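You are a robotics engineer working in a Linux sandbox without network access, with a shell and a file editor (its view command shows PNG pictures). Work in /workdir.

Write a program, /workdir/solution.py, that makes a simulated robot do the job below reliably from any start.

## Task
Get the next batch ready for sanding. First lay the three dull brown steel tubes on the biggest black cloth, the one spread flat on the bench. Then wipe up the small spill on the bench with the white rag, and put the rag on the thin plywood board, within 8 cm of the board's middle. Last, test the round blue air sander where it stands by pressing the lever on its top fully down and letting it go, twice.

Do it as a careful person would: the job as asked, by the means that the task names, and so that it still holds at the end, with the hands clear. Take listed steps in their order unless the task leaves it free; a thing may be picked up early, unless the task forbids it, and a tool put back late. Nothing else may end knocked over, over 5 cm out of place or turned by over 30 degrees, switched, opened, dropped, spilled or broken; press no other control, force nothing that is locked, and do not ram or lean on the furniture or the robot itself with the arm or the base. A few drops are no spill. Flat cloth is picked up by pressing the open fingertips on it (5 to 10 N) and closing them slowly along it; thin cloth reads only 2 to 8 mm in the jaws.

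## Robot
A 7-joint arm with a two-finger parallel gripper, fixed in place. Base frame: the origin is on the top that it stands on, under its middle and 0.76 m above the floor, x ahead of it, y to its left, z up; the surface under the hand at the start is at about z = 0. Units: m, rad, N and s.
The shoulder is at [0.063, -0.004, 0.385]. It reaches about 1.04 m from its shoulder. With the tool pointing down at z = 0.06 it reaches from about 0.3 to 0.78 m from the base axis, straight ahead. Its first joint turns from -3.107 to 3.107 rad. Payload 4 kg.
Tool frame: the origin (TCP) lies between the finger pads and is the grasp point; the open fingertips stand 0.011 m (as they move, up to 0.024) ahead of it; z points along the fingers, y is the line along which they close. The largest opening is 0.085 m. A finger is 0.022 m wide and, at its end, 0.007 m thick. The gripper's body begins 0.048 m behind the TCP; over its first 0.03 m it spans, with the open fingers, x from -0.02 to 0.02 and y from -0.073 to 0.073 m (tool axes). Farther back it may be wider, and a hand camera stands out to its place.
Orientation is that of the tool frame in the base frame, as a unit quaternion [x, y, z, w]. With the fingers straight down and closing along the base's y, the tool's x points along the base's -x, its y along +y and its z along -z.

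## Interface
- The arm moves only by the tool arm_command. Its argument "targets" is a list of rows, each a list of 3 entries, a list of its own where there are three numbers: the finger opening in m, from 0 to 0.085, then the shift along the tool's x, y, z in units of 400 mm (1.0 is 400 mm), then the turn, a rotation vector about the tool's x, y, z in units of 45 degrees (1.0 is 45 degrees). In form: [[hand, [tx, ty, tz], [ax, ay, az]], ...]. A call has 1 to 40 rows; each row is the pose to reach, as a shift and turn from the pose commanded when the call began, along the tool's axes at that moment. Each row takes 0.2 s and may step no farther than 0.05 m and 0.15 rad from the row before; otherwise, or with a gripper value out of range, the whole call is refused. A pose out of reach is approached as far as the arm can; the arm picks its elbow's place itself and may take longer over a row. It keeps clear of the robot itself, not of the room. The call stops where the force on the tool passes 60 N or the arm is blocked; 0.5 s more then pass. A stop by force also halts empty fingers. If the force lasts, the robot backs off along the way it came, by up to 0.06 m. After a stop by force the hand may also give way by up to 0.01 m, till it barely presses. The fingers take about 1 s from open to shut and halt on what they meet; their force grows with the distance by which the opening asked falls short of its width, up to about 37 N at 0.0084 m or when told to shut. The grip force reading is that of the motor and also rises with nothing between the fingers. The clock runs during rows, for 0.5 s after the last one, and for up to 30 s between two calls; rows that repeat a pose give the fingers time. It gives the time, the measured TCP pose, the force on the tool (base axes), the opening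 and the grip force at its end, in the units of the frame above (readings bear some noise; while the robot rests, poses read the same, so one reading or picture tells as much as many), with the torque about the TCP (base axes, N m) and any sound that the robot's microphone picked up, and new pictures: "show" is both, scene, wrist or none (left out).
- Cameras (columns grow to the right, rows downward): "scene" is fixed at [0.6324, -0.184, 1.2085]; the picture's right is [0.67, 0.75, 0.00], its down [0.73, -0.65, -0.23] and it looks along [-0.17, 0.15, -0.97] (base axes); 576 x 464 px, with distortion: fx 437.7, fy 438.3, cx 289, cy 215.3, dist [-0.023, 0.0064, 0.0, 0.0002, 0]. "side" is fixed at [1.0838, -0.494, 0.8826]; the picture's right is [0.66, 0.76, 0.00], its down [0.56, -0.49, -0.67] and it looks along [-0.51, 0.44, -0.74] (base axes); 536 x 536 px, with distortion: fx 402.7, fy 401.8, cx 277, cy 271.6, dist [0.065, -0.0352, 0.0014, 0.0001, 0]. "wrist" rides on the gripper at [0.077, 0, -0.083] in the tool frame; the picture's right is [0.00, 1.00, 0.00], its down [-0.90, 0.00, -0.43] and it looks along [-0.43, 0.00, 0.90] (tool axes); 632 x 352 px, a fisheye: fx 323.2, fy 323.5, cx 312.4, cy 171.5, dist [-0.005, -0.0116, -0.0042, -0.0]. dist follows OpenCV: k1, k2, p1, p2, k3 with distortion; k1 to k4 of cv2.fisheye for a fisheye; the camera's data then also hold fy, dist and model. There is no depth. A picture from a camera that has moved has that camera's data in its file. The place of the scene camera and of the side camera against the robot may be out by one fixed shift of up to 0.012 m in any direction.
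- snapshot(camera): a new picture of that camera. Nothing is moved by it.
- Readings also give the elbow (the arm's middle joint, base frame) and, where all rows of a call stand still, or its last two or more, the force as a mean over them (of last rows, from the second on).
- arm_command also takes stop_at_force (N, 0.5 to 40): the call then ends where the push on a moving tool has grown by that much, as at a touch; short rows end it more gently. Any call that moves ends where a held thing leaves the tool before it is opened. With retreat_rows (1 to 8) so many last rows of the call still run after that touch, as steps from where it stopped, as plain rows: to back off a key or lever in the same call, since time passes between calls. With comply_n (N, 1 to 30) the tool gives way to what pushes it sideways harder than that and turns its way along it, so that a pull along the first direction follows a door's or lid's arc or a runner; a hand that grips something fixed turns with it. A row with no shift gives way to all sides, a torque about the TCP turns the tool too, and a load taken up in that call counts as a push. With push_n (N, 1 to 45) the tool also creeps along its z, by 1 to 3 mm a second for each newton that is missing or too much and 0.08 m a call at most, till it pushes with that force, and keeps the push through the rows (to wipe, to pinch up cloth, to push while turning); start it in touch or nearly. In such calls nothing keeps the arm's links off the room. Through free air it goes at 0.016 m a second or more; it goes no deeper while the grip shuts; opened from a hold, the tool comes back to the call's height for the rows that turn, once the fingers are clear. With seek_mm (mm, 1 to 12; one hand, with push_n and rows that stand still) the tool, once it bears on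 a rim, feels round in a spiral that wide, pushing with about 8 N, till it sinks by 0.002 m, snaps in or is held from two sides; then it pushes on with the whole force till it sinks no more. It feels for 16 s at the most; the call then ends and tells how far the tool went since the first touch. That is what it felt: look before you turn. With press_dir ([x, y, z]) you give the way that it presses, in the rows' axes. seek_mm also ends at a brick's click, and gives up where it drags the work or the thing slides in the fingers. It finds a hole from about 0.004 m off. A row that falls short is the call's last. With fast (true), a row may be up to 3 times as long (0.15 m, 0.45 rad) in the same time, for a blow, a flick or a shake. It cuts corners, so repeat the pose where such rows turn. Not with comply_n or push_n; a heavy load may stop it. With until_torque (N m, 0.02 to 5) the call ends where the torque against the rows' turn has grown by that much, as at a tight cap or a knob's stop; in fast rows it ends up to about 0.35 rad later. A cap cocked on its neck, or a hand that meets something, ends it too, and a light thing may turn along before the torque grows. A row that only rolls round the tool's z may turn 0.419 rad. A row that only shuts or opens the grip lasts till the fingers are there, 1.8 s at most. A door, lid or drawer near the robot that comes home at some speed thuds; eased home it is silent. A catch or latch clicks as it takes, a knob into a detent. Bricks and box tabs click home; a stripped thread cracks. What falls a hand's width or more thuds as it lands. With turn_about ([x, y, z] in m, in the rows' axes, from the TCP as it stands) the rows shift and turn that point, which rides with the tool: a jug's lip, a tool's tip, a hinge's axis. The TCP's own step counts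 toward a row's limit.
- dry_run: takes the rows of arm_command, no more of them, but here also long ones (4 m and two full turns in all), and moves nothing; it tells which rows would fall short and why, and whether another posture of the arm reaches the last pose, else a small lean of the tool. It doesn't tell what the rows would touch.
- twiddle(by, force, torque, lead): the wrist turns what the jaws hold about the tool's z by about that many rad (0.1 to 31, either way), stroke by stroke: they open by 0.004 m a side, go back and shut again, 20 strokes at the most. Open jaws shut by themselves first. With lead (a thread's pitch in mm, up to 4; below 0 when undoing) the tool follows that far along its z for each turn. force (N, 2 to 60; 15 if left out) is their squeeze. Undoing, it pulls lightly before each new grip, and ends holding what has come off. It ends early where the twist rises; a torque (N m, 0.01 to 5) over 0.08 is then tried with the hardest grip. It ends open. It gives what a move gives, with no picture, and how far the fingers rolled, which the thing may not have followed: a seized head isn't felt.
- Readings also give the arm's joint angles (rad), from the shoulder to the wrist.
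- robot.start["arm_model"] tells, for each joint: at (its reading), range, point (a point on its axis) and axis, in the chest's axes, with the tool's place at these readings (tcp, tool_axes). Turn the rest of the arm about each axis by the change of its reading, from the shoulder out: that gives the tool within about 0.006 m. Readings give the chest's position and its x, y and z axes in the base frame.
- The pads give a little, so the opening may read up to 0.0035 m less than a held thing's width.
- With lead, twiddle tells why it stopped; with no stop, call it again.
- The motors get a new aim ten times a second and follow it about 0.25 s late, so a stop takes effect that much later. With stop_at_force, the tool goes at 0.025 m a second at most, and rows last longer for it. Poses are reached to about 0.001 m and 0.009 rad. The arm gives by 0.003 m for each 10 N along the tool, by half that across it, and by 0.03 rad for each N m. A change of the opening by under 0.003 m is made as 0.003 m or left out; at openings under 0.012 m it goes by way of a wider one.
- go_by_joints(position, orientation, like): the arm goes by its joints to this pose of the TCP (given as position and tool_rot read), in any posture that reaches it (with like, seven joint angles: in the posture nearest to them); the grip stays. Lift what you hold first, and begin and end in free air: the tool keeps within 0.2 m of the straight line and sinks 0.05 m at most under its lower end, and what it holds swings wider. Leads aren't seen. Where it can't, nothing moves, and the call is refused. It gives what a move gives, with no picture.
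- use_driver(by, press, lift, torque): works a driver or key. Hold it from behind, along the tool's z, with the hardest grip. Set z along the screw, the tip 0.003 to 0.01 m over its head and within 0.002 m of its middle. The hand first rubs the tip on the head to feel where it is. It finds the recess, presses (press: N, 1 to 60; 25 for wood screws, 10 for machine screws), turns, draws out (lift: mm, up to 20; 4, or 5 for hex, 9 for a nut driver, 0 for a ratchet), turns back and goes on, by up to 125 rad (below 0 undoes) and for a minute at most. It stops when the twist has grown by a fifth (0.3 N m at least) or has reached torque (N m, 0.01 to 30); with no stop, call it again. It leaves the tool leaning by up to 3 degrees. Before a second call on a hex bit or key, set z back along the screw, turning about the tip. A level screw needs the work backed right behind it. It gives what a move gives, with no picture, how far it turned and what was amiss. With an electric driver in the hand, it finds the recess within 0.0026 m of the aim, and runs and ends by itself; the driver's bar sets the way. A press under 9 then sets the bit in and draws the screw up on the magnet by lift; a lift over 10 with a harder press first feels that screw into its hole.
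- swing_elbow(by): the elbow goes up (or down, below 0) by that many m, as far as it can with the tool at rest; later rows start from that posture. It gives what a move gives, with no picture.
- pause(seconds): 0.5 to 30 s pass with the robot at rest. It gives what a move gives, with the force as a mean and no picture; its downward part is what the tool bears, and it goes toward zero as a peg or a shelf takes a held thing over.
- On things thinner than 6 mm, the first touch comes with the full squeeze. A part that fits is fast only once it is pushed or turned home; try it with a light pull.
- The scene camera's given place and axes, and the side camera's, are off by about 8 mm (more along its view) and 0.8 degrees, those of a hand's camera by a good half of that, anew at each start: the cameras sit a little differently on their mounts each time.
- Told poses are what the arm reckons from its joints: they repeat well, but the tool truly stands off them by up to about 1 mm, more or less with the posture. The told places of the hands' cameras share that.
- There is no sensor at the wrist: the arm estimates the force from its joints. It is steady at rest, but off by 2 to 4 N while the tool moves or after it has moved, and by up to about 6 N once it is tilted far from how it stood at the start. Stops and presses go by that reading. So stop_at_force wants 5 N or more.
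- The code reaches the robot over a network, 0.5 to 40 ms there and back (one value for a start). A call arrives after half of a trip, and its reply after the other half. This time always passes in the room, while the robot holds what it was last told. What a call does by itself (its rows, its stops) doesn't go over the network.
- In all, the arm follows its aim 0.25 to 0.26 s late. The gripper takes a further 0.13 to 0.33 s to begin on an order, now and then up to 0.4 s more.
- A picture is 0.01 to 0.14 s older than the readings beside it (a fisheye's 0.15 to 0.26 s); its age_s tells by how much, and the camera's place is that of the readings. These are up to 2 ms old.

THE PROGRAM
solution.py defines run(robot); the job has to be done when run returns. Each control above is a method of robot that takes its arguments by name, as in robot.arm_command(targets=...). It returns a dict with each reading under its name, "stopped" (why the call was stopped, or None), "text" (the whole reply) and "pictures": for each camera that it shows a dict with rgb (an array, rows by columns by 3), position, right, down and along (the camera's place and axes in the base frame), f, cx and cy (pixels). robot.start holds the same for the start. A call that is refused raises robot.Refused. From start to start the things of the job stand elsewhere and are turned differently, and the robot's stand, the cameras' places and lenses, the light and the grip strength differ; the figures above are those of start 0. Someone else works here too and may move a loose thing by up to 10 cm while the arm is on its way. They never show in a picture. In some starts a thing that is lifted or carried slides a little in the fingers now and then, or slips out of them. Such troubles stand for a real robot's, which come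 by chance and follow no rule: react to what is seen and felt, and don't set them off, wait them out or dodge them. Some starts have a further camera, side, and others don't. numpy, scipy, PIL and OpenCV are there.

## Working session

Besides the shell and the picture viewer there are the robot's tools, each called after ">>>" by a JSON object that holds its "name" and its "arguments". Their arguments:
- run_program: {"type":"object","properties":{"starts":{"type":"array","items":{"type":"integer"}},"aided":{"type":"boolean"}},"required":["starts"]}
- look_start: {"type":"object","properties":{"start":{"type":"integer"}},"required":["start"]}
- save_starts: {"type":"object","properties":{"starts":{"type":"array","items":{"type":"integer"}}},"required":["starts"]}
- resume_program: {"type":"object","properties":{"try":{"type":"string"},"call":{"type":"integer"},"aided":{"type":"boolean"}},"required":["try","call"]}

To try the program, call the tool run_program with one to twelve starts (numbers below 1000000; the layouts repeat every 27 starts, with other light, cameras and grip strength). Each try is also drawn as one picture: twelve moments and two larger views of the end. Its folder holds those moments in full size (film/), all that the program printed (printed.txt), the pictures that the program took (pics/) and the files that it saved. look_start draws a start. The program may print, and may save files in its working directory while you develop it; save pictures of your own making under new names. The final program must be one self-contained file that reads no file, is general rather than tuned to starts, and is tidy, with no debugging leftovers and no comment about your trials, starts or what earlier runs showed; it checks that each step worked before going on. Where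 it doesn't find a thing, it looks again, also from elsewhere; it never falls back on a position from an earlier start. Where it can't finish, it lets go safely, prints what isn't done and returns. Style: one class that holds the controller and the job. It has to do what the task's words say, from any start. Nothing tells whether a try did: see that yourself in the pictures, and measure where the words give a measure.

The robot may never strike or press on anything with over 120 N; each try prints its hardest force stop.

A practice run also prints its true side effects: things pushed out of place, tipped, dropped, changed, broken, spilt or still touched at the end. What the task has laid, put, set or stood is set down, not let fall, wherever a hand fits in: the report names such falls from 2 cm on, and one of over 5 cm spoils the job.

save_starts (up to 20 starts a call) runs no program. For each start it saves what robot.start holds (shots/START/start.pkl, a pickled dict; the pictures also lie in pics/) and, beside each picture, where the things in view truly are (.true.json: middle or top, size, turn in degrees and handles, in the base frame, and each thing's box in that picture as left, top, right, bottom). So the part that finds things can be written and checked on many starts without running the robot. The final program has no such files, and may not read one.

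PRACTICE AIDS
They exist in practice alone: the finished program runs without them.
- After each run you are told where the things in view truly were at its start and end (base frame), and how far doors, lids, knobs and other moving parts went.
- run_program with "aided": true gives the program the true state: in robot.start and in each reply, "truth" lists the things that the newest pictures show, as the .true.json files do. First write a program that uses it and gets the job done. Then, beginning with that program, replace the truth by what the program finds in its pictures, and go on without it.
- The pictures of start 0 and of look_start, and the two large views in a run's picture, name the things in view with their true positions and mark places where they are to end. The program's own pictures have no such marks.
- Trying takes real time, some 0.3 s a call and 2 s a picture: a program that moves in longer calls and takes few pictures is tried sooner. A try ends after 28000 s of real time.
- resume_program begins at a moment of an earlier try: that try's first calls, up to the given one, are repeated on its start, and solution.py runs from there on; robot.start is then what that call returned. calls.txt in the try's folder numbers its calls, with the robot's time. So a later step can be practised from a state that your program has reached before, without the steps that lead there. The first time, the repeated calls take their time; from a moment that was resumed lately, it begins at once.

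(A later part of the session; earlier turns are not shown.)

>>> {"name": "run_program", "arguments": {"starts": [0,2,9,5]}}

```text
start 0: the program ran to its end; ended at 205 s after 122 calls; force stops 0; side effects: none; picture: runs/007_start0/film.png
truly, at the start (base frame, m): dull steel tube middle [0.922, 0.215, 0.006], turned 129.0 degrees; black work cloth middle [0.404, 0.318, 0.001], its own corners [[0.051, 0.54, 0.001], [0.105, 0.115, 0.001], [0.733, 0.19, 0.001], [0.725, 0.548, 0.001]], 100% lying open; dull steel tube middle [0.518, -0.081, 0.006], turned -87.0 degrees; dull steel tube middle [0.704, -0.077, 0.006], turned 1.0 degrees; white rag middle [0.278, 0.115, 0.011], its own corners [[0.121, 0.116, 0.002], [0.2, 0.057, 0.001], [0.452, 0.034, 0.001], [0.335, 0.219, 0.001]], 90% lying open; plywood offcut middle [0.686, -0.212, 0.005], turned 85.0 degrees; sander lever middle [0.18, -0.271, 0.107], turned to -11.0 degrees (shut -11.0, open 1.0); sanded steel tube middle [0.229, 0.487, 0.018], turned -13.0 degrees; sanded steel tube middle [0.24, 0.498, 0.018], turned -13.0 degrees; sanded steel tube middle [0.234, 0.479, 0.007], turned -13.0 degrees; sanded steel tube middle [0.245, 0.531, 0.028], turned -13.0 degrees; sanded steel tube middle [0.248, 0.503, 0.007], turned -13.0 degrees; sanded steel tube middle [0.238, 0.512, 0.018], turned -13.0 degrees; sanded steel tube middle [0.24, 0.525, 0.017], turned -13.0 degrees; sanded steel tube middle [0.24, 0.538, 0.017], turned -13.0 degrees; sanded steel tube middle [0.233, 0.554, 0.017], turned -14.0 degrees
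truly, at the end (base frame, m): dull steel tube middle [0.499, 0.378, 0.007], turned 170.0 degrees; black work cloth middle [0.406, 0.317, 0.001], its own corners [[0.05, 0.532, 0.001], [0.131, 0.11, 0.001], [0.725, 0.186, 0.001], [0.726, 0.545, 0.001]], 100% lying open; dull steel tube middle [0.485, 0.329, 0.007], turned -10.0 degrees; dull steel tube middle [0.466, 0.295, 0.007], turned -10.0 degrees; white rag middle [0.713, -0.203, 0.022], its own corners [[0.707, -0.163, 0.014], [0.714, -0.246, 0.011], [0.73, -0.323, 0.0], [0.751, -0.128, 0.01]], 49% lying open; plywood offcut middle [0.686, -0.212, 0.005], turned 85.0 degrees; sander lever middle [0.181, -0.273, 0.107], turned to -11.0 degrees (shut -11.0, open 1.0); air sander middle [0.181, -0.286, 0.058], turned -90.0 degrees; sander pad middle [0.181, -0.262, 0.008], turned to 0.3 degrees (shut 0.0, open 360.0); used P240 sanding disc middle [0.181, -0.262, 0.0], turned -90.0 degrees; blow gun trigger middle [0.27, -0.466, 0.011], turned to -0.0 degrees (shut 0.0, open 15.0); sanding block middle [0.35, -0.245, 0.015], turned -13.0 degrees; blow gun middle [0.3, -0.446, 0.011], turned -90.0 degrees; black air hose middle [0.428, -0.534, 0.011]; red air valve middle [0.506, -0.67, 0.309], turned to 0.0 degrees (shut 90.0, open 0.0); pressure knob middle [0.536, -0.623, 0.218], turned to 210.0 degrees (shut 0.0, open 270.0)
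truly, parts that move: sander lever turns from -11 (shut) to 1 (open) degrees: -11 at the start, -11 to 1 on the way, -11 at the end; red air valve turns from 90 (shut) to 0 (open) degrees: 0 at the start, 0 to 0 on the way, 0 at the end; pressure knob turns from 0 (shut) to 270 (open) degrees: 210 at the start, 210 to 210 on the way, 210 at the end; sander pad turns from 0 (shut) to 360 (open) degrees: -0 at the start, -0 to 6 on the way, 0.3 at the end; blow gun trigger turns from 0 (shut) to 15 (open) degrees: -0 at the start, -0 to -0 on the way, -0 at the end
5, 0.2, 2.3] w=0.0852 q=[-0.8, 0.2, 0.4, 2.1, -0.1, 0.8, 0.1] 
#104 look hand_view<inspect<hover_over_lever
   > find sander {'centre': [0.2093, -0.273], 'whole': 1.0, 'area': 0.0034, 'score': 1.9019}
#105 look hand_view<hover_over_lever<test_sander
   > find_lever_pad  [0.1817, -0.2567]
#106 travel<hover_over_lever t=185.5 p=[0.1904, -0.2722, 0.185] F=[-0.5, -0.2, 1.4] w=0.0028 q=[-0.9, 0.5, 0.3, 2.1, -0.2, 0.8, 0.2] 
#107 look hand_view<hover_over_lever<test_sander
   > find_lever_pad  [0.1815, -0.26]
#108 glide<press_lever t=186.7 p=[0.184, -0.2642, 0.1475] F=[-0.4, 0.8, 1.7] w=0.0 q=[-0.9, 0.6, 0.3, 2.1, -0.2, 0.7, 0.3] 
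#109 glide<press_lever t=188.6 p=[0.1842, -0.2645, 0.1309] F=[-1.1, 1.2, 7.4] w=0.0 q=[-0.9, 0.6, 0.3, 2.1, -0.3, 0.6, 0.3] 
#110 glide<press_lever t=189.5 p=[0.1841, -0.2643, 0.1276] F=[-1.3, 1.6, 8.2] w=0.0 q=[-0.9, 0.7, 0.3, 2.1, -0.3, 0.6, 0.3] ['heard: click']
#111 glide<press_lever t=190.5 p=[0.184, -0.2647, 0.1251] F=[-0.4, 1.9, 9.1] w=0.0 q=[-0.9, 0.7, 0.3, 2.1, -0.3, 0.6, 0.3] 
#112 glide<press_lever t=191.4 p=[0.184, -0.2648, 0.1237] F=[-2.0, 3.2, 15.4] w=0.0 q=[-0.9, 0.7, 0.3, 2.1, -0.3, 0.6, 0.3] ['heard: thud']
#113 glide<press_lever t=192.3 p=[0.1841, -0.265, 0.1236] F=[-2.5, 3.8, 20.8] w=0.0 q=[-0.9, 0.7, 0.3, 2.1, -0.3, 0.6, 0.3] 
#114 glide<press_lever t=194.7 p=[0.1841, -0.2643, 0.1612] F=[-0.4, 1.1, 1.9] w=0.0 q=[-0.9, 0.6, 0.3, 2.1, -0.2, 0.7, 0.3] 
   > press_lever  True
#115 glide<press_lever t=195.6 p=[0.1842, -0.2644, 0.1473] F=[0.5, 1.0, 0.4] w=0.0 q=[-0.9, 0.6, 0.3, 2.1, -0.2, 0.7, 0.3] 
#116 glide<press_lever t=197.5 p=[0.1842, -0.2647, 0.1308] F=[-1.0, 1.0, 6.8] w=0.0 q=[-0.9, 0.6, 0.3, 2.1, -0.3, 0.6, 0.3] 
#117 glide<press_lever t=198.4 p=[0.184, -0.2648, 0.1279] F=[-0.6, 0.9, 8.4] w=0.0 q=[-0.9, 0.7, 0.3, 2.1, -0.3, 0.6, 0.3] ['heard: click']
#118 glide<press_lever t=199.4 p=[0.184, -0.2648, 0.125] F=[0.2, 1.3, 9.6] w=0.0 q=[-0.9, 0.7, 0.3, 2.1, -0.3, 0.6, 0.3] 
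#119 glide<press_lever t=200.3 p=[0.1843, -0.2649, 0.1238] F=[-0.1, 2.1, 14.0] w=0.0 q=[-0.9, 0.7, 0.3, 2.1, -0.3, 0.6, 0.3] ['heard: thud']
#120 glide<press_lever t=201.2 p=[0.1843, -0.2651, 0.1237] F=[-0.8, 2.9, 21.9] w=0.0 q=[-0.9, 0.7, 0.3, 2.1, -0.3, 0.6, 0.3] 
#121 glide<press_lever t=203.5 p=[0.184, -0.2642, 0.1612] F=[-0.6, -0.9, 0.4] w=0.0 q=[-0.9, 0.6, 0.3, 2.1, -0.2, 0.7, 0.3] 
   > press_lever  True
#122 travel<withdraw t=205.3 p=[0.2211, -0.344, 0.3212] F=[0.5, 0.8, 1.0] w=0.0 q=[-0.8, 0.3, 0.4, 1.9, -0.1, 1.0, 0.1] 
The job is done.

start 2: the program ran to its end; ended at 226 s after 144 calls; force stops 0; side effects: none; picture: runs/007_start2/film.png
truly, at the start (base frame, m): dull steel tube middle [0.186, 0.319, 0.006], turned -12.0 degrees; black work cloth middle [0.267, -0.363, 0.001], its own corners [[0.36, -0.77, 0.001], [0.623, -0.431, 0.001], [0.125, -0.04, 0.001], [-0.123, -0.299, 0.001]], 100% lying open; dull steel tube middle [0.404, 0.002, 0.006], turned -47.0 degrees; dull steel tube middle [0.412, 0.04, 0.006], turned 135.0 degrees; white rag middle [0.5, -0.309, 0.011], its own corners [[0.61, -0.421, 0.002], [0.596, -0.323, 0.001], [0.435, -0.129, 0.001], [0.386, -0.342, 0.001]], 90% lying open; plywood offcut middle [0.482, 0.154, 0.005], turned -142.0 degrees; sander lever middle [0.842, -0.105, 0.107], turned to -11.0 degrees (shut -11.0, open 1.0); tube stand middle [0.569, 0.371, 0.038], turned 45.0 degrees; sanding block middle [0.7, -0.007, 0.015], turned 125.0 degrees; pressure knob middle [0.84, 0.395, 0.218], turned to 210.0 degrees (shut 0.0, open 270.0)
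truly, at the end (base frame, m): dull steel tube middle [0.207, -0.382, 0.007], turned -40.0 degrees; black work cloth middle [0.267, -0.363, 0.001], its own corners [[0.36, -0.77, 0.001], [0.623, -0.431, 0.001], [0.125, -0.041, 0.001], [-0.122, -0.299, 0.001]], 100% lying open; dull steel tube middle [0.403, 0.001, 0.006], turned -46.0 degrees; dull steel tube middle [0.218, -0.334, 0.007], turned 140.0 degrees; white rag middle [0.5, -0.309, 0.011], its own corners [[0.61, -0.421, 0.002], [0.596, -0.323, 0.001], [0.435, -0.129, 0.001], [0.386, -0.342, 0.001]], 90% lying open; plywood offcut middle [0.482, 0.154, 0.005], turned -142.0 degrees; sander lever middle [0.814, -0.081, 0.107], turned to -11.0 degrees (shut -11.0, open 1.0); air sander middle [0.824, -0.073, 0.058], turned 38.0 degrees; sanding block middle [0.7, -0.007, 0.015], turned 125.0 degrees; sander pad middle [0.806, -0.088, 0.008], turned to -1.9 degrees (shut 0.0, open 360.0); used P240 sanding disc middle [0.806, -0.088, 0.0], turned 36.0 degrees
truly, parts that move: sander lever turns from -11 (shut) to 1 (open) degrees: -11 at the start, -11 to 0.1 on the way, -11 at the end; pressure knob turns from 0 (shut) to 270 (open) degrees: 210 at the start, 210 to 210 on the way, 210 at the end; sander pad turns from 0 (shut) to 360 (open) degrees: -0 at the start, -18.5 to 3.6 on the way, -1.9 at the end; red air valve turns from 90 (shut) to 0 (open) degrees: 0 at the start, 0 to 0 on the way, 0 at the end; deburrer switch turns from 0 (shut) to 60 (open) degrees: 0 at the start, 0 to 0 on the way, 0 at the end; abrasive cone turns from 0 (shut) to 360 (open) degrees: 0 at the start, 0 to 0 on the way, 0 at the end; kitchen scale tare button slides from 0 (shut) to 2 (open) mm: -0 at the start, -0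 to -0 on the way, -0 at the end; blow gun trigger turns from 0 (shut) to 15 (open) degrees: -0 at the start, -0 to -0 on the way, -0 at the end
], [0.2077, -0.3837, 139.9, 6.5], [0.2201, -0.3369, 140.1, 9.1], [0.5561, 0.5899, 134.5, 0.5]]
   > plan_grasp  {'shape': [0.135, 3.1416, 0.6283, 0.2443], 'firm': False}
#130 travel<approach_tube t=203.8 p=[0.8529, -0.2471, 0.0606] F=[0.7, 2.4, 1.7] w=0.0281 q=[-0.7, 1.6, -1.1, 0.5, 0.7, 0.8, 1.3] 
#131 look hand_view<approach_tube<move_tube
   > sight_along_tube  {'centre': [0.9827, -0.1373], 'angle': -2.3615}
#132 grip_tube<move_tube t=204.8 p=[0.8648, -0.2408, 0.0442] F=[1.7, 2.5, 2.0] w=0.0281 q=[-0.6, 1.7, -1.1, 0.4, 0.6, 0.9, 1.4] 
#133 glide<touch t=206.8 p=[0.8762, -0.2361, 0.0292] F=[1.8, 2.2, 2.0] w=0.0281 q=[-0.6, 1.7, -1.2, 0.2, 0.6, 0.9, 1.4] ['touch']
#134 grip_tube<move_tube t=209.9 p=[0.8743, -0.2358, 0.0264] F=[0.4, 3.2, 0.4] w=0.0 q=[-0.6, 1.7, -1.2, 0.3, 0.6, 0.9, 1.4] 
   > grip_tube  False
#135 set_opening<move_tube t=211.6 p=[0.875, -0.2368, 0.0292] F=[2.2, 1.8, 3.1] w=0.0281 q=[-0.6, 1.7, -1.2, 0.3, 0.6, 0.9, 1.4] 
   > plan_grasp  {'shape': [0.135, 3.1416, 0.6283, 0.2443], 'firm': False}
#136 travel<approach_tube t=213.7 p=[0.8019, -0.2715, 0.1695] F=[0.0, 1.2, 1.7] w=0.0852 q=[-0.9, 1.4, -1.1, 0.8, 0.6, 0.9, 1.2] 
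#137 look hand_view<approach_tube<move_tube
   > update_tubes  [[0.9827, -0.1373, 44.7, 0.5], [0.2077, -0.3837, 139.9, 6.5], [0.2201, -0.3369, 140.1, 9.1], [0.5561, 0.5899, 134.5, 0.5]]
   > plan_grasp  {'shape': [0.135, 3.1416, 0.6283, 0.2443], 'firm': False}
#138 travel<approach_tube t=215.7 p=[0.8518, -0.2469, 0.0585] F=[0.8, 2.8, 1.9] w=0.0281 q=[-0.7, 1.6, -1.1, 0.5, 0.6, 0.8, 1.3] 
#139 look hand_view<approach_tube<move_tube
   > sight_along_tube  {'centre': [0.9831, -0.1376], 'angle': -2.3615}
#140 grip_tube<move_tube t=216.7 p=[0.8633, -0.2414, 0.0432] F=[0.6, 2.8, 0.2] w=0.0281 q=[-0.6, 1.6, -1.1, 0.4, 0.6, 0.9, 1.4] 
#141 glide<touch t=218.6 p=[0.8748, -0.2353, 0.0295] F=[1.2, 3.0, 3.0] w=0.0281 q=[-0.6, 1.7, -1.1, 0.3, 0.6, 0.9, 1.4] ['touch']
#142 grip_tube<move_tube t=221.1 p=[0.8745, -0.2375, 0.0273] F=[1.7, 1.5, 0.7] w=0.0 q=[-0.5, 1.7, -1.1, 0.2, 0.6, 0.9, 1.4] 
   > grip_tube  False
#143 set_opening<move_tube t=222.6 p=[0.8744, -0.2384, 0.0295] F=[0.7, 1.4, 3.0] w=0.0281 q=[-0.6, 1.7, -1.1, 0.2, 0.6, 0.9, 1.4] 
   > lay_tubes  False
#144 travel<withdraw t=225.5 p=[0.6352, -0.1689, 0.3173] F=[0.5, 0.0, -1.7] w=0.0281 q=[-0.6, 0.9, -0.9, 1.0, 0.6, 1.5, 0.8] 
Not done: laying the three dull tubes on the black cloth; wiping up the spill; putting the rag on the plywood board; pressing the sander's lever twice

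start 9: the program ran to its end; ended at 162 s after 101 calls; force stops 0; side effects: none; picture: runs/007_start9/film.png
truly, at the start (base frame, m): dull steel tube middle [0.948, 0.198, 0.006], turned -77.0 degrees; black work cloth middle [0.404, 0.318, 0.001], its own corners [[0.051, 0.54, 0.001], [0.105, 0.115, 0.001], [0.733, 0.19, 0.001], [0.725, 0.548, 0.001]], 100% lying open; dull steel tube middle [0.53, -0.02, 0.006], turned 0.0 degrees; dull steel tube middle [0.587, -0.07, 0.006], turned 0.0 degrees; white rag middle [0.278, 0.115, 0.011], its own corners [[0.121, 0.116, 0.002], [0.2, 0.057, 0.001], [0.452, 0.034, 0.001], [0.335, 0.219, 0.001]], 90% lying open; plywood offcut middle [0.55, -0.25, 0.005], turned 0.0 degrees; sander lever middle [0.18, -0.271, 0.107], turned to -11.0 degrees (shut -11.0, open 1.0); sanding block middle [0.35, -0.24, 0.015], turned -10.0 degrees
truly, at the end (base frame, m): dull steel tube middle [1.061, 0.222, 0.006], turned -78.0 degrees; black work cloth middle [0.405, 0.318, 0.001], its own corners [[0.051, 0.54, 0.001], [0.106, 0.115, 0.001], [0.733, 0.19, 0.001], [0.725, 0.548, 0.001]], 100% lying open; dull steel tube middle [0.483, 0.345, 0.007], turned 0.0 degrees; dull steel tube middle [0.483, 0.296, 0.007], turned 0.0 degrees; white rag middle [0.279, 0.116, 0.011], its own corners [[0.122, 0.116, 0.002], [0.201, 0.058, 0.001], [0.453, 0.035, 0.001], [0.336, 0.22, 0.001]], 90% lying open; plywood offcut middle [0.55, -0.25, 0.005], turned 0.0 degrees; sander lever middle [0.18, -0.271, 0.107], turned to -11.0 degrees (shut -11.0, open 1.0); blow gun trigger middle [0.27, -0.466, 0.011], turned to -0.0 degrees (shut 0.0, open 15.0); blow gun middle [0.3, -0.446, 0.011], turned -90.0 degrees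; air sander middle [0.18, -0.284, 0.058], turned -90.0 degrees; sander pad middle [0.18, -0.26, 0.008], turned to -0.0 degrees (shut 0.0, open 360.0); used P240 sanding disc middle [0.18, -0.26, 0.0], turned -90.0 degrees; red air valve middle [0.506, -0.67, 0.309], turned to 0.0 degrees (shut 90.0, open 0.0); black air hose middle [0.428, -0.534, 0.011]; pressure knob middle [0.536, -0.623, 0.218], turned to 210.0 degrees (shut 0.0, open 270.0); sanding block middle [0.35, -0.24, 0.015], turned -10.0 degrees
truly, parts that move: sander lever turns from -11 (shut) to 1 (open) degrees: -11 at the start, -11 to -11 on the way, -11 at the end; red air valve turns from 90 (shut) to 0 (open) degrees: 0 at the start, 0 to 0 on the way, 0 at the end; pressure knob turns from 0 (shut) to 270 (open) degrees: 210 at the start, 210 to 210 on the way, 210 at the end; sander pad turns from 0 (shut) to 360 (open) degrees: -0 at the start, -0 to -0 on the way, -0 at the end; blow gun trigger turns from 0 (shut) to 15 (open) degrees: -0 at the start, -0 to -0 on the way, -0 at the end
0.948, 0.2099], 'angle': 1.7842}
#71 grip_tube<move_tube t=117.4 p=[0.9195, 0.2022, 0.0456] F=[-2.6, 0.3, -1.0] w=0.0289 q=[0.4, 1.5, 0.6, 0.6, -0.8, 0.6, -1.3] 
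#72 glide<touch t=119.3 p=[0.9318, 0.205, 0.0306] F=[-2.0, 0.0, 1.1] w=0.0285 q=[0.3, 1.6, 0.6, 0.4, -0.8, 0.6, -1.4] ['touch']
#73 grip_tube<move_tube t=121.2 p=[0.9316, 0.2067, 0.0244] F=[-1.2, 1.2, -1.9] w=0.0 q=[0.3, 1.6, 0.6, 0.4, -0.8, 0.6, -1.4] ['stopped in row 7: the held thing left the tool; the commanded pose is now the measured one']
   > grip_tube  False
#74 set_opening<move_tube t=122.7 p=[0.9326, 0.207, 0.0274] F=[-2.4, 2.2, 0.7] w=0.0285 q=[0.3, 1.6, 0.6, 0.4, -0.8, 0.6, -1.4] 
   > plan_grasp  {'shape': [-0.03, 3.1416, 0.0, -0.6283], 'firm': False}
#75 travel<approach_tube t=124.6 p=[0.8638, 0.1605, 0.1702] F=[-1.4, 0.4, -0.7] w=0.0847 q=[0.4, 1.1, 0.5, 1.1, -0.8, 0.5, -1.0] 
#76 look hand_view<approach_tube<move_tube
   > update_tubes  [[0.4828, 0.3021, 0.1, 10.7], [0.4812, 0.3478, 179.7, 8.2]]
#77 travel<survey t=130.2 p=[0.1884, 0.4572, 0.4747] F=[-0.9, 0.2, -2.7] w=0.0847 q=[1.3, 0.3, 0.0, 1.3, -0.0, 1.4, 0.0] 
#79 look all_views<survey<lay_tubes
#81 travel<survey t=133.2 p=[0.5735, 0.4305, 0.4768] F=[-1.8, 0.1, -1.1] w=0.0847 q=[0.8, 0.7, 0.3, 0.7, -0.2, 1.4, 0.1] 
#83 look all_views<survey<lay_tubes
#85 travel<survey t=136.0 p=[0.7666, 0.1056, 0.4693] F=[-1.8, 0.8, -3.4] w=0.0847 q=[0.3, 0.7, 0.4, 0.8, -0.3, 1.3, 0.1] 
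#87 look all_views<survey<lay_tubes
#89 travel<survey t=138.6 p=[0.4862, -0.0871, 0.4708] F=[1.1, 1.3, -2.0] w=0.0847 q=[0.2, 0.2, 0.5, 1.4, -0.1, 1.4, 0.1] 
#91 look all_views<survey<lay_tubes
#93 travel<survey t=140.8 p=[0.5605, -0.3417, 0.4776] F=[-0.3, 0.7, 0.8] w=0.0847 q=[-0.3, 0.5, 0.6, 1.0, -0.4, 1.4, 0.2] 
#95 look all_views<survey<lay_tubes
#97 travel<survey t=143.8 p=[0.1455, -0.4877, 0.4767] F=[-2.2, 0.2, -1.7] w=0.0847 q=[-0.8, 0.4, 0.9, 1.3, -0.3, 1.4, 0.3] 
#99 look all_views<survey<lay_tubes
   > update_tubes  [[0.4813, 0.3006, 0.2, 10.7], [0.4844, 0.3474, 179.4, 8.2], [1.0619, 0.2239, 102.1, 7.8]]
   > plan_grasp  None
   > plan_grasp  None
   > plan_grasp  None
   > plan_grasp  None
   > plan_grasp  None
   > plan_grasp  None
   > plan_grasp  None
   > lay_tubes  False
#101 travel<withdraw t=161.8 p=[0.1463, -0.4881, 0.3196] F=[-1.3, 0.8, -0.1] w=0.0847 q=[-0.9, 0.6, 0.8, 1.5, -0.4, 1.3, 0.4] 
Not done: laying the three dull tubes on the black cloth; wiping up the spill; putting the rag on the plywood board; pressing the sander's lever twice

start 5: the program ran to its end; ended at 258 s after 161 calls; force stops 0; side effects: work cloth was pushed out of place; picture: runs/007_start5/film.png
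truly, at the start (base frame, m): dull steel tube middle [0.881, 0.163, 0.006], turned -150.0 degrees; black work cloth middle [0.504, 0.367, 0.001], its own corners [[0.151, 0.59, 0.001], [0.205, 0.164, 0.001], [0.833, 0.24, 0.001], [0.825, 0.598, 0.001]], 100% lying open; dull steel tube middle [0.63, 0.03, 0.006], turned 0.0 degrees; dull steel tube middle [0.687, -0.02, 0.006], turned 0.0 degrees; white rag middle [0.378, 0.165, 0.011], its own corners [[0.221, 0.166, 0.002], [0.3, 0.107, 0.001], [0.552, 0.084, 0.001], [0.435, 0.269, 0.001]], 90% lying open; plywood offcut middle [0.65, -0.2, 0.005], turned 0.0 degrees; sander lever middle [0.28, -0.221, 0.107], turned to -11.0 degrees (shut -11.0, open 1.0); sanded steel tube middle [0.329, 0.537, 0.018], turned -13.0 degrees; sanded steel tube middle [0.334, 0.529, 0.007], turned -13.0 degrees; sanded steel tube middle [0.34, 0.548, 0.018], turned -13.0 degrees; sanded steel tube middle [0.34, 0.541, 0.007], turned -13.0 degrees; sanded steel tube middle [0.338, 0.562, 0.018], turned -13.0 degrees; sanded steel tube middle [0.348, 0.553, 0.007], turned -13.0 degrees
truly, at the end (base frame, m): dull steel tube middle [0.6, -0.012, 0.007], turned -143.0 degrees; black work cloth middle [0.623, -0.112, 0.014], its own corners [[0.341, -0.118, 0.027], [0.639, -0.246, 0.01], [0.775, -0.049, 0.001], [0.672, 0.218, 0.001]], 45% lying open; dull steel tube middle [0.609, -0.022, 0.007], turned 37.0 degrees; dull steel tube middle [0.618, -0.03, 0.007], turned 37.0 degrees; white rag middle [0.662, -0.306, 0.034], its own corners [[0.609, -0.29, 0.026], [0.638, -0.304, 0.029], [0.559, -0.375, 0.0], [0.736, -0.326, 0.001]], 51% lying open; plywood offcut middle [0.65, -0.2, 0.005], turned 0.0 degrees; sander lever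 middle [0.281, -0.222, 0.107], turned to -11.0 degrees (shut -11.0, open 1.0); air sander middle [0.281, -0.235, 0.058], turned -91.0 degrees; sander pad middle [0.281, -0.211, 0.008], turned to 1.2 degrees (shut 0.0, open 360.0); used P240 sanding disc middle [0.281, -0.211, 0.0], turned -90.0 degrees; sanding block middle [0.45, -0.196, 0.015], turned -14.0 degrees; blow gun trigger middle [0.37, -0.416, 0.011], turned to -0.0 degrees (shut 0.0, open 15.0); blow gun middle [0.4, -0.396, 0.011], turned -90.0 degrees; sanded steel tube middle [0.402, -0.083, 0.007], turned 19.0 degrees; sanded steel tube middle [0.391, -0.072, 0.007], turned 18.0 degrees; black air hose middle [0.528, -0.484, 0.011]
truly, parts that move: sander lever turns from -11 (shut) to 1 (open) degrees: -11 at the start, -11 to 1 on the way, -11 at the end; red air valve turns from 90 (shut) to 0 (open) degrees: 0 at the start, 0 to 0 on the way, 0 at the end; pressure knob turns from 0 (shut) to 270 (open) degrees: 210 at the start, 210 to 210 on the way, 210 at the end; sander pad turns from 0 (shut) to 360 (open) degrees: -0 at the start, -0 to 5.6 on the way, 1.2 at the end; blow gun trigger turns from 0 (shut) to 15 (open) degrees: -0 at the start, -0 to -0 on the way, -0 at the end
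 w=0.0851 q=[-0.5, 0.2, 0.3, 2.1, -0.1, 0.8, 0.1] 
#143 look hand_view<inspect<hover_over_lever
   > find sander {'centre': [0.3102, -0.2053], 'whole': 1.0, 'area': 0.0028, 'score': 1.5774}
#144 look hand_view<hover_over_lever<test_sander
   > find_lever_pad  [0.2781, -0.2078]
#145 travel<hover_over_lever t=238.7 p=[0.2894, -0.2179, 0.1847] F=[-0.9, 2.7, -0.1] w=0.0 q=[-0.6, 0.5, 0.3, 2.0, -0.2, 0.8, 0.2] 
#146 look hand_view<hover_over_lever<test_sander
   > find_lever_pad  [0.2797, -0.2078]
#147 glide<press_lever t=239.9 p=[0.2829, -0.2106, 0.1464] F=[-1.5, 1.1, -0.3] w=0.0 q=[-0.6, 0.6, 0.3, 2.1, -0.2, 0.7, 0.2] 
#148 glide<press_lever t=241.9 p=[0.2833, -0.2108, 0.13] F=[-1.8, 3.9, 6.5] w=0.0 q=[-0.6, 0.6, 0.2, 2.1, -0.2, 0.6, 0.2] 
#149 glide<press_lever t=242.8 p=[0.2835, -0.2107, 0.1271] F=[-3.0, 2.7, 6.7] w=0.0 q=[-0.6, 0.7, 0.2, 2.1, -0.2, 0.6, 0.2] ['heard: click']
#150 glide<press_lever t=243.7 p=[0.2837, -0.2107, 0.1249] F=[-2.1, 2.6, 7.2] w=0.0 q=[-0.6, 0.7, 0.2, 2.1, -0.2, 0.6, 0.2] 
#151 glide<press_lever t=244.7 p=[0.2836, -0.2104, 0.1237] F=[-3.5, 3.5, 14.2] w=0.0 q=[-0.6, 0.7, 0.2, 2.1, -0.2, 0.6, 0.2] ['heard: thud']
#152 glide<press_lever t=245.6 p=[0.2836, -0.2105, 0.1236] F=[-3.3, 4.0, 21.5] w=0.0 q=[-0.6, 0.7, 0.2, 2.1, -0.2, 0.6, 0.2] 
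#153 glide<press_lever t=247.9 p=[0.2832, -0.2106, 0.1605] F=[-0.9, 1.5, -1.6] w=0.0 q=[-0.6, 0.6, 0.3, 2.1, -0.2, 0.7, 0.2] 
   > press_lever  True
#154 glide<press_lever t=248.9 p=[0.2825, -0.2106, 0.1464] F=[-0.9, 2.4, 1.2] w=0.0 q=[-0.6, 0.6, 0.3, 2.1, -0.2, 0.7, 0.2] 
#155 glide<press_lever t=250.8 p=[0.2834, -0.2108, 0.1303] F=[-0.2, 2.2, 6.5] w=0.0 q=[-0.6, 0.6, 0.2, 2.1, -0.2, 0.6, 0.2] 
#156 glide<press_lever t=251.8 p=[0.2838, -0.2105, 0.1278] F=[-1.0, 2.9, 6.7] w=0.0 q=[-0.6, 0.7, 0.2, 2.1, -0.2, 0.6, 0.2] ['heard: click']
#157 glide<press_lever t=252.7 p=[0.2836, -0.2106, 0.1247] F=[-1.1, 1.0, 8.4] w=0.0 q=[-0.6, 0.7, 0.2, 2.1, -0.2, 0.6, 0.2] 
#158 glide<press_lever t=253.7 p=[0.2839, -0.2107, 0.1238] F=[-1.5, 0.7, 13.2] w=0.0 q=[-0.6, 0.7, 0.2, 2.1, -0.2, 0.6, 0.2] ['heard: thud']
#159 glide<press_lever t=254.6 p=[0.2839, -0.2107, 0.1237] F=[-2.8, 1.5, 22.2] w=0.0 q=[-0.6, 0.7, 0.2, 2.1, -0.2, 0.6, 0.2] 
#160 glide<press_lever t=256.9 p=[0.2833, -0.2102, 0.1609] F=[-1.6, 1.9, -1.2] w=0.0 q=[-0.6, 0.6, 0.3, 2.1, -0.2, 0.7, 0.2] 
   > press_lever  True
#161 travel<withdraw t=258.5 p=[0.3358, -0.2608, 0.3204] F=[0.7, 1.7, 0.6] w=0.0 q=[-0.5, 0.3, 0.3, 1.9, -0.1, 1.0, 0.1] 
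The job is done.
```

```bash
cd /workdir; cat > dev/log.sh <<'EOF'
# usage: log.sh run from to
awk -v a=${2:-0} -v b=${3:-9999} '/^#/{n=substr($1,2)+0} n>=a&&n<=b' /workdir/runs/$1/printed.txt | sed -e 's/ q=\[[^]]*\]//' -e 's/, /,/g' -e "s/'//g" -e 's/hand_view<//' | cut -c1-${4:-190}
EOF
bash dev/log.sh 007_start5 13 141
```

```text
#13 travel<approach_tube t=22.4 p=[0.6237,0.0275,0.1932] F=[-0.4,1.8,-0.1] w=0.0851 
#14 look approach_tube<move_tube
   > update_tubes  [[0.6779,-0.0198,0.7,6.6],[0.6202,0.0297,0.6,5.4],[0.8798,0.1552,30.2,6.6]]
   > plan_grasp  {shape: [0.0,0.0,0.0,0.0],firm: True}
#15 travel<approach_tube t=24.4 p=[0.6193,0.0298,0.0632] F=[-1.2,1.6,-0.8] w=0.0282 
#16 look approach_tube<move_tube
   > sight_along_tube  {centre: [0.6202,0.0307],angle: 0.0102}
#17 grip_tube<move_tube t=25.4 p=[0.6201,0.0307,0.0415] F=[-1.5,1.4,0.7] w=0.0282 
#18 glide<touch t=27.4 p=[0.6198,0.0301,0.0234] F=[-0.8,1.0,0.7] w=0.0282 [touch]
#19 grip_tube<move_tube t=29.6 p=[0.6204,0.0309,0.0255] F=[-1.5,1.4,-1.0] w=0.0125 
   > grip_tube  True
#20 move_tube<lay_tubes t=34.3 p=[0.5718,0.38,0.065] F=[-1.3,2.5,-0.8] w=0.0125 
#21 glide<touch t=37.4 p=[0.5722,0.3813,0.0263] F=[-0.7,2.2,0.0] w=0.0125 [touch]
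#22 move_tube<lay_tubes t=39.2 p=[0.5719,0.3808,0.0265] F=[-1.5,3.9,0.2] w=0.0285 
#23 travel<look_at_cloth t=41.9 p=[0.5538,0.3668,0.3477] F=[-0.4,2.1,0.5] w=0.0851 
#25 look all_views<look_at_cloth<lay_tubes
   > update_tubes  [[0.5822,0.3766,170.6,5.4],[0.8799,0.1551,30.2,6.6],[0.6846,-0.0235,179.9,6.6]]
   > plan_grasp  {shape: [0.0,0.0,0.0,0.0],firm: True}
#27 travel<approach_tube t=46.9 p=[0.6846,-0.0242,0.1939] F=[-0.9,2.1,-0.6] w=0.0851 
#28 look approach_tube<move_tube
   > update_tubes  [[0.678,-0.0188,0.4,6.6],[0.5825,0.3765,170.6,5.4],[0.8799,0.1551,30.2,6.6]]
   > plan_grasp  {shape: [0.0,0.0,0.0,0.0],firm: True}
#29 travel<approach_tube t=49.3 p=[0.6779,-0.0194,0.0639] F=[-1.4,2.6,1.0] w=0.0275 
#30 look approach_tube<move_tube
   > sight_along_tube  {centre: [0.678,-0.0193],angle: 0.0077}
#31 grip_tube<move_tube t=50.3 p=[0.6771,-0.0204,0.0406] F=[-1.4,3.1,-0.2] w=0.0275 
#32 glide<touch t=52.2 p=[0.678,-0.0204,0.0235] F=[-2.1,2.0,1.0] w=0.0275 [touch]
#33 grip_tube<move_tube t=54.4 p=[0.6783,-0.0192,0.0255] F=[-1.3,1.1,-0.6] w=0.0125 
   > grip_tube  True
#34 move_tube<lay_tubes t=58.8 p=[0.5721,0.3315,0.065] F=[-0.3,1.9,0.1] w=0.0125 
#35 glide<touch t=62.0 p=[0.5723,0.333,0.0263] F=[-1.4,2.9,-0.7] w=0.0125 [touch]
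#36 move_tube<lay_tubes t=64.0 p=[0.5728,0.3326,0.026] F=[-1.5,2.0,0.4] w=0.0275 
#37 travel<look_at_cloth t=66.5 p=[0.5523,0.3198,0.3474] F=[-0.8,2.9,-0.5] w=0.0851 
#39 look all_views<look_at_cloth<lay_tubes
   > update_tubes  [[0.5796,0.3289,169.9,6.6],[0.5804,0.3775,170.5,5.4],[0.8805,0.1555,30.2,6.6]]
   > plan_grasp  {shape: [0.0,0.0,-0.4189,0.0],firm: True}
#41 travel<approach_tube t=71.5 p=[0.8282,0.1234,0.1844] F=[-1.5,2.5,-1.9] w=0.0851 
#42 look approach_tube<move_tube
   > update_tubes  [[0.5859,0.3751,170.7,5.4],[0.5796,0.3289,169.9,6.6]]
#43 travel<survey t=76.8 p=[0.1872,0.4576,0.4739] F=[-0.5,2.4,0.0] w=0.0851 
#45 look all_views<survey<lay_tubes
#47 travel<survey t=79.9 p=[0.5724,0.4309,0.4758] F=[-1.5,1.1,-1.0] w=0.0851 
#49 look all_views<survey<lay_tubes
#51 travel<survey t=82.8 p=[0.7652,0.1058,0.4687] F=[-0.9,1.5,-1.0] w=0.0851 
#53 look all_views<survey<lay_tubes
#55 travel<survey t=85.5 p=[0.4841,-0.0866,0.4696] F=[0.6,1.8,-0.1] w=0.0851 
#57 look all_views<survey<lay_tubes
#59 travel<survey t=88.0 p=[0.5584,-0.3424,0.4767] F=[-1.9,2.0,-0.2] w=0.0851 
#61 look all_views<survey<lay_tubes
#63 travel<survey t=91.1 p=[0.1433,-0.4872,0.4754] F=[-0.8,2.4,0.7] w=0.0851 
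#65 look all_views<survey<lay_tubes
   > update_tubes  [[0.5862,0.3747,170.5,10.3],[0.5818,0.3274,170.2,11.4],[0.8746,0.1587,30.2,13.1]]
   > plan_grasp  {shape: [0.0,0.0,-0.3491,0.0],firm: True}
#67 travel<approach_tube t=110.1 p=[0.8306,0.1331,0.1884] F=[-1.6,1.9,-0.6] w=0.0851 
#68 look approach_tube<move_tube
   > update_tubes  [[0.8779,0.158,28.9,13.1],[0.5829,0.3782,170.4,10.3],[0.5818,0.3274,170.2,11.4]]
   > plan_grasp  {shape: [0.0,3.1416,0.4189,0.0],firm: True}
#69 travel<approach_tube t=112.4 p=[0.8564,0.1458,0.0631] F=[-0.4,1.8,-1.0] w=0.0275 
#70 look approach_tube<move_tube
   > sight_along_tube  {centre: [0.8764,0.1606],angle: -2.6218}
#71 grip_tube<move_tube t=113.4 p=[0.8637,0.1521,0.0429] F=[-1.8,2.0,-0.5] w=0.0282 
#72 glide<touch t=115.4 p=[0.871,0.1563,0.026] F=[-0.8,2.4,-1.0] w=0.0275 [touch]
#73 grip_tube<move_tube t=118.5 p=[0.8689,0.157,0.0265] F=[0.0,2.4,-1.1] w=0.0128 
   > grip_tube  True
#74 move_tube<lay_tubes t=123.9 p=[0.5513,0.4295,0.0664] F=[-0.8,2.4,-0.9] w=0.0128 
#75 glide<touch t=127.0 p=[0.5521,0.4295,0.028] F=[-1.4,1.4,2.0] w=0.0128 [touch]
#76 move_tube<lay_tubes t=129.0 p=[0.5518,0.4296,0.028] F=[-1.1,2.6,-0.5] w=0.0275 
#77 travel<look_at_cloth t=131.7 p=[0.5338,0.414,0.3471] F=[-1.6,2.2,-0.9] w=0.0851 
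#79 look all_views<look_at_cloth<lay_tubes
   > update_tubes  [[0.5828,0.3762,170.3,10.3],[0.5637,0.4244,170.1,13.1],[0.5819,0.3283,169.7,11.4]]
   > lay_tubes  True
#81 travel<inspect t=137.2 p=[0.4483,-0.0363,0.2578] F=[-1.9,2.2,-1.0] w=0.0851 
#82 look inspect<wipe_spill
   > find spill {centre: [0.4282,-0.0322],whole: 1.0,area: 0.0031,score: 2.1759}
#83 travel<inspect t=139.5 p=[0.6326,-0.2042,0.3467] F=[-2.7,2.7,-0.4] w=0.0851 
#84 look inspect<wipe_spill
   > find board {centre: [0.6556,-0.2071],whole: 1.0,area: 0.0327,score: 1.7718}
#85 travel<inspect t=142.5 p=[0.449,0.1761,0.3745] F=[-0.5,2.1,-0.1] w=0.0851 
#86 look inspect<pick_rag
   > find rag {centre: [0.4054,0.1583],whole: 1.0,area: 0.0424,score: 1.6398}
   > plan_pinch  [[0.408,0.144],1.4395]
#87 travel<pick_rag t=145.0 p=[0.4069,0.1439,0.0937] F=[0.6,0.9,0.2] w=0.0602 
#88 look pick_rag<wipe_spill
   > still_there  True
#89 glide<pick_rag t=146.0 p=[0.4071,0.1444,0.0479] F=[-1.0,0.5,0.2] w=0.0602 
#90 glide<touch t=148.5 p=[0.4076,0.144,0.0208] F=[-1.8,3.3,2.7] w=0.0605 [touch]
#91 pick_rag<wipe_spill t=153.2 p=[0.4091,0.1448,0.026] F=[-1.5,2.5,6.6] w=0.0029 
#92 glide<pick_rag t=154.6 p=[0.4071,0.1444,0.0725] F=[-1.0,3.9,-2.5] w=0.0029 
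#93 travel<pick_rag t=156.3 p=[0.4103,0.1446,0.2039] F=[-0.9,2.7,-1.7] w=0.0029 
   > rag_yaw  1.2128
#94 travel<rub t=158.1 p=[0.4822,-0.0378,0.2031] F=[-1.4,3.1,-0.1] w=0.0029 
#95 glide<rub t=159.8 p=[0.4827,-0.0374,0.0419] F=[-0.6,1.9,2.0] w=0.0029 
#96 glide<touch t=161.3 p=[0.483,-0.0374,0.0331] F=[-0.1,1.5,3.0] w=0.0029 [touch]
#97 rub<wipe_spill t=169.9 p=[0.4576,-0.0371,0.0291] F=[-1.0,-2.5,7.7] w=0.0029 
#98 rub<wipe_spill t=178.4 p=[0.4545,-0.052,0.0289] F=[-3.9,0.5,8.0] w=0.0029 
#99 rub<wipe_spill t=182.2 p=[0.4427,-0.0385,0.0291] F=[-2.1,-0.4,8.1] w=0.0029 
#100 glide<rub t=183.9 p=[0.4432,-0.0376,0.2065] F=[-0.7,2.2,-0.4] w=0.0029 
#101 look look_past_rag<wipe_spill
#102 travel<look_past_rag t=185.8 p=[0.5698,-0.1741,0.2341] F=[-1.3,3.9,-0.1] w=0.0029 
#103 look look_past_rag<wipe_spill
   > find_smears  [arr(220,2),0.3746]
   > rag_yaw  1.7049
#104 travel<rub t=188.2 p=[0.3951,0.0692,0.2034] F=[0.0,2.1,0.4] w=0.0029 
#105 glide<rub t=190.0 p=[0.395,0.0698,0.0443] F=[-3.2,0.7,10.4] w=0.0029 
#106 glide<touch t=191.1 p=[0.3957,0.0696,0.0447] F=[-2.3,1.9,4.8] w=0.0029 [touch]
#107 rub<wipe_spill t=199.6 p=[0.3706,0.0624,0.031] F=[-1.3,-0.7,7.0] w=0.0029 
#108 rub<wipe_spill t=208.2 p=[0.3728,0.0486,0.0306] F=[-1.9,-0.1,8.8] w=0.0029 
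#109 rub<wipe_spill t=211.9 p=[0.3579,0.0562,0.0305] F=[-2.4,0.3,9.0] w=0.0029 
#110 glide<rub t=213.8 p=[0.3575,0.0562,0.2076] F=[-2.4,2.5,-1.5] w=0.0029 
#111 look look_past_rag<wipe_spill
#112 travel<look_past_rag t=215.4 p=[0.4771,-0.0002,0.2335] F=[-2.1,1.6,-1.3] w=0.0029 
#113 look look_past_rag<wipe_spill
   > find_smears  [[],0.0]
   > wipe_spill  True
#114 look look_past_rag<put_rag_on_board
#115 travel<look_past_rag t=217.1 p=[0.4261,-0.1124,0.2332] F=[-0.7,2.9,-0.6] w=0.0029 
#116 look look_past_rag<put_rag_on_board
   > refit_board  [0.6676,-0.2031]
   > rag_yaw  -0.3226
#117 travel<lower_rag_onto_board t=221.0 p=[0.6535,-0.2018,0.2037] F=[-3.0,2.6,-0.8] w=0.0029 
#119 look all_views<lower_rag_onto_board<put_rag_on_board
   > refit_board  [0.6596,-0.2551]
   > rag_yaw  -0.4022
#121 travel<lower_rag_onto_board t=222.5 p=[0.6453,-0.2539,0.2039] F=[-1.0,1.5,-2.7] w=0.0029 
#123 look all_views<lower_rag_onto_board<put_rag_on_board
   > refit_board  [0.6596,-0.3111]
   > rag_yaw  -0.4786
#125 travel<lower_rag_onto_board t=224.0 p=[0.6452,-0.3085,0.2035] F=[-1.7,2.6,-0.8] w=0.0029 
#127 look all_views<lower_rag_onto_board<put_rag_on_board
   > refit_board  [0.7316,-0.3911]
#129 lower_rag_onto_board<put_rag_on_board t=226.3 p=[0.6455,-0.3085,0.0516] F=[-0.5,1.0,2.9] w=0.0029 
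#130 glide<touch t=227.8 p=[0.6458,-0.3099,0.0464] F=[-1.6,1.3,2.8] w=0.0029 [touch]
#131 set_opening<release_rag t=229.8 p=[0.6454,-0.3084,0.045] F=[-1.6,2.3,1.1] w=0.0602 
#132 travel<inspect t=232.5 p=[0.6415,-0.3015,0.3978] F=[-1.9,2.7,0.5] w=0.0851 
#133 look inspect<put_rag_on_board
   > find rag None
#135 look all_views<inspect<put_rag_on_board
   > find rag {centre: [0.6506,-0.3387],whole: 1.0,area: 0.0143,score: 1.5921}
#137 travel<inspect t=233.9 p=[0.6331,-0.3281,0.3968] F=[-0.8,3.2,-0.6] w=0.0851 
#138 look inspect<put_rag_on_board
   > find rag {centre: [0.649,-0.3251],whole: 1.0,area: 0.0184,score: 1.5932}
#140 look all_views<put_rag_on_board<run
   > refit_board  [0.6476,-0.3511]
   > put_rag_on_board  True
```

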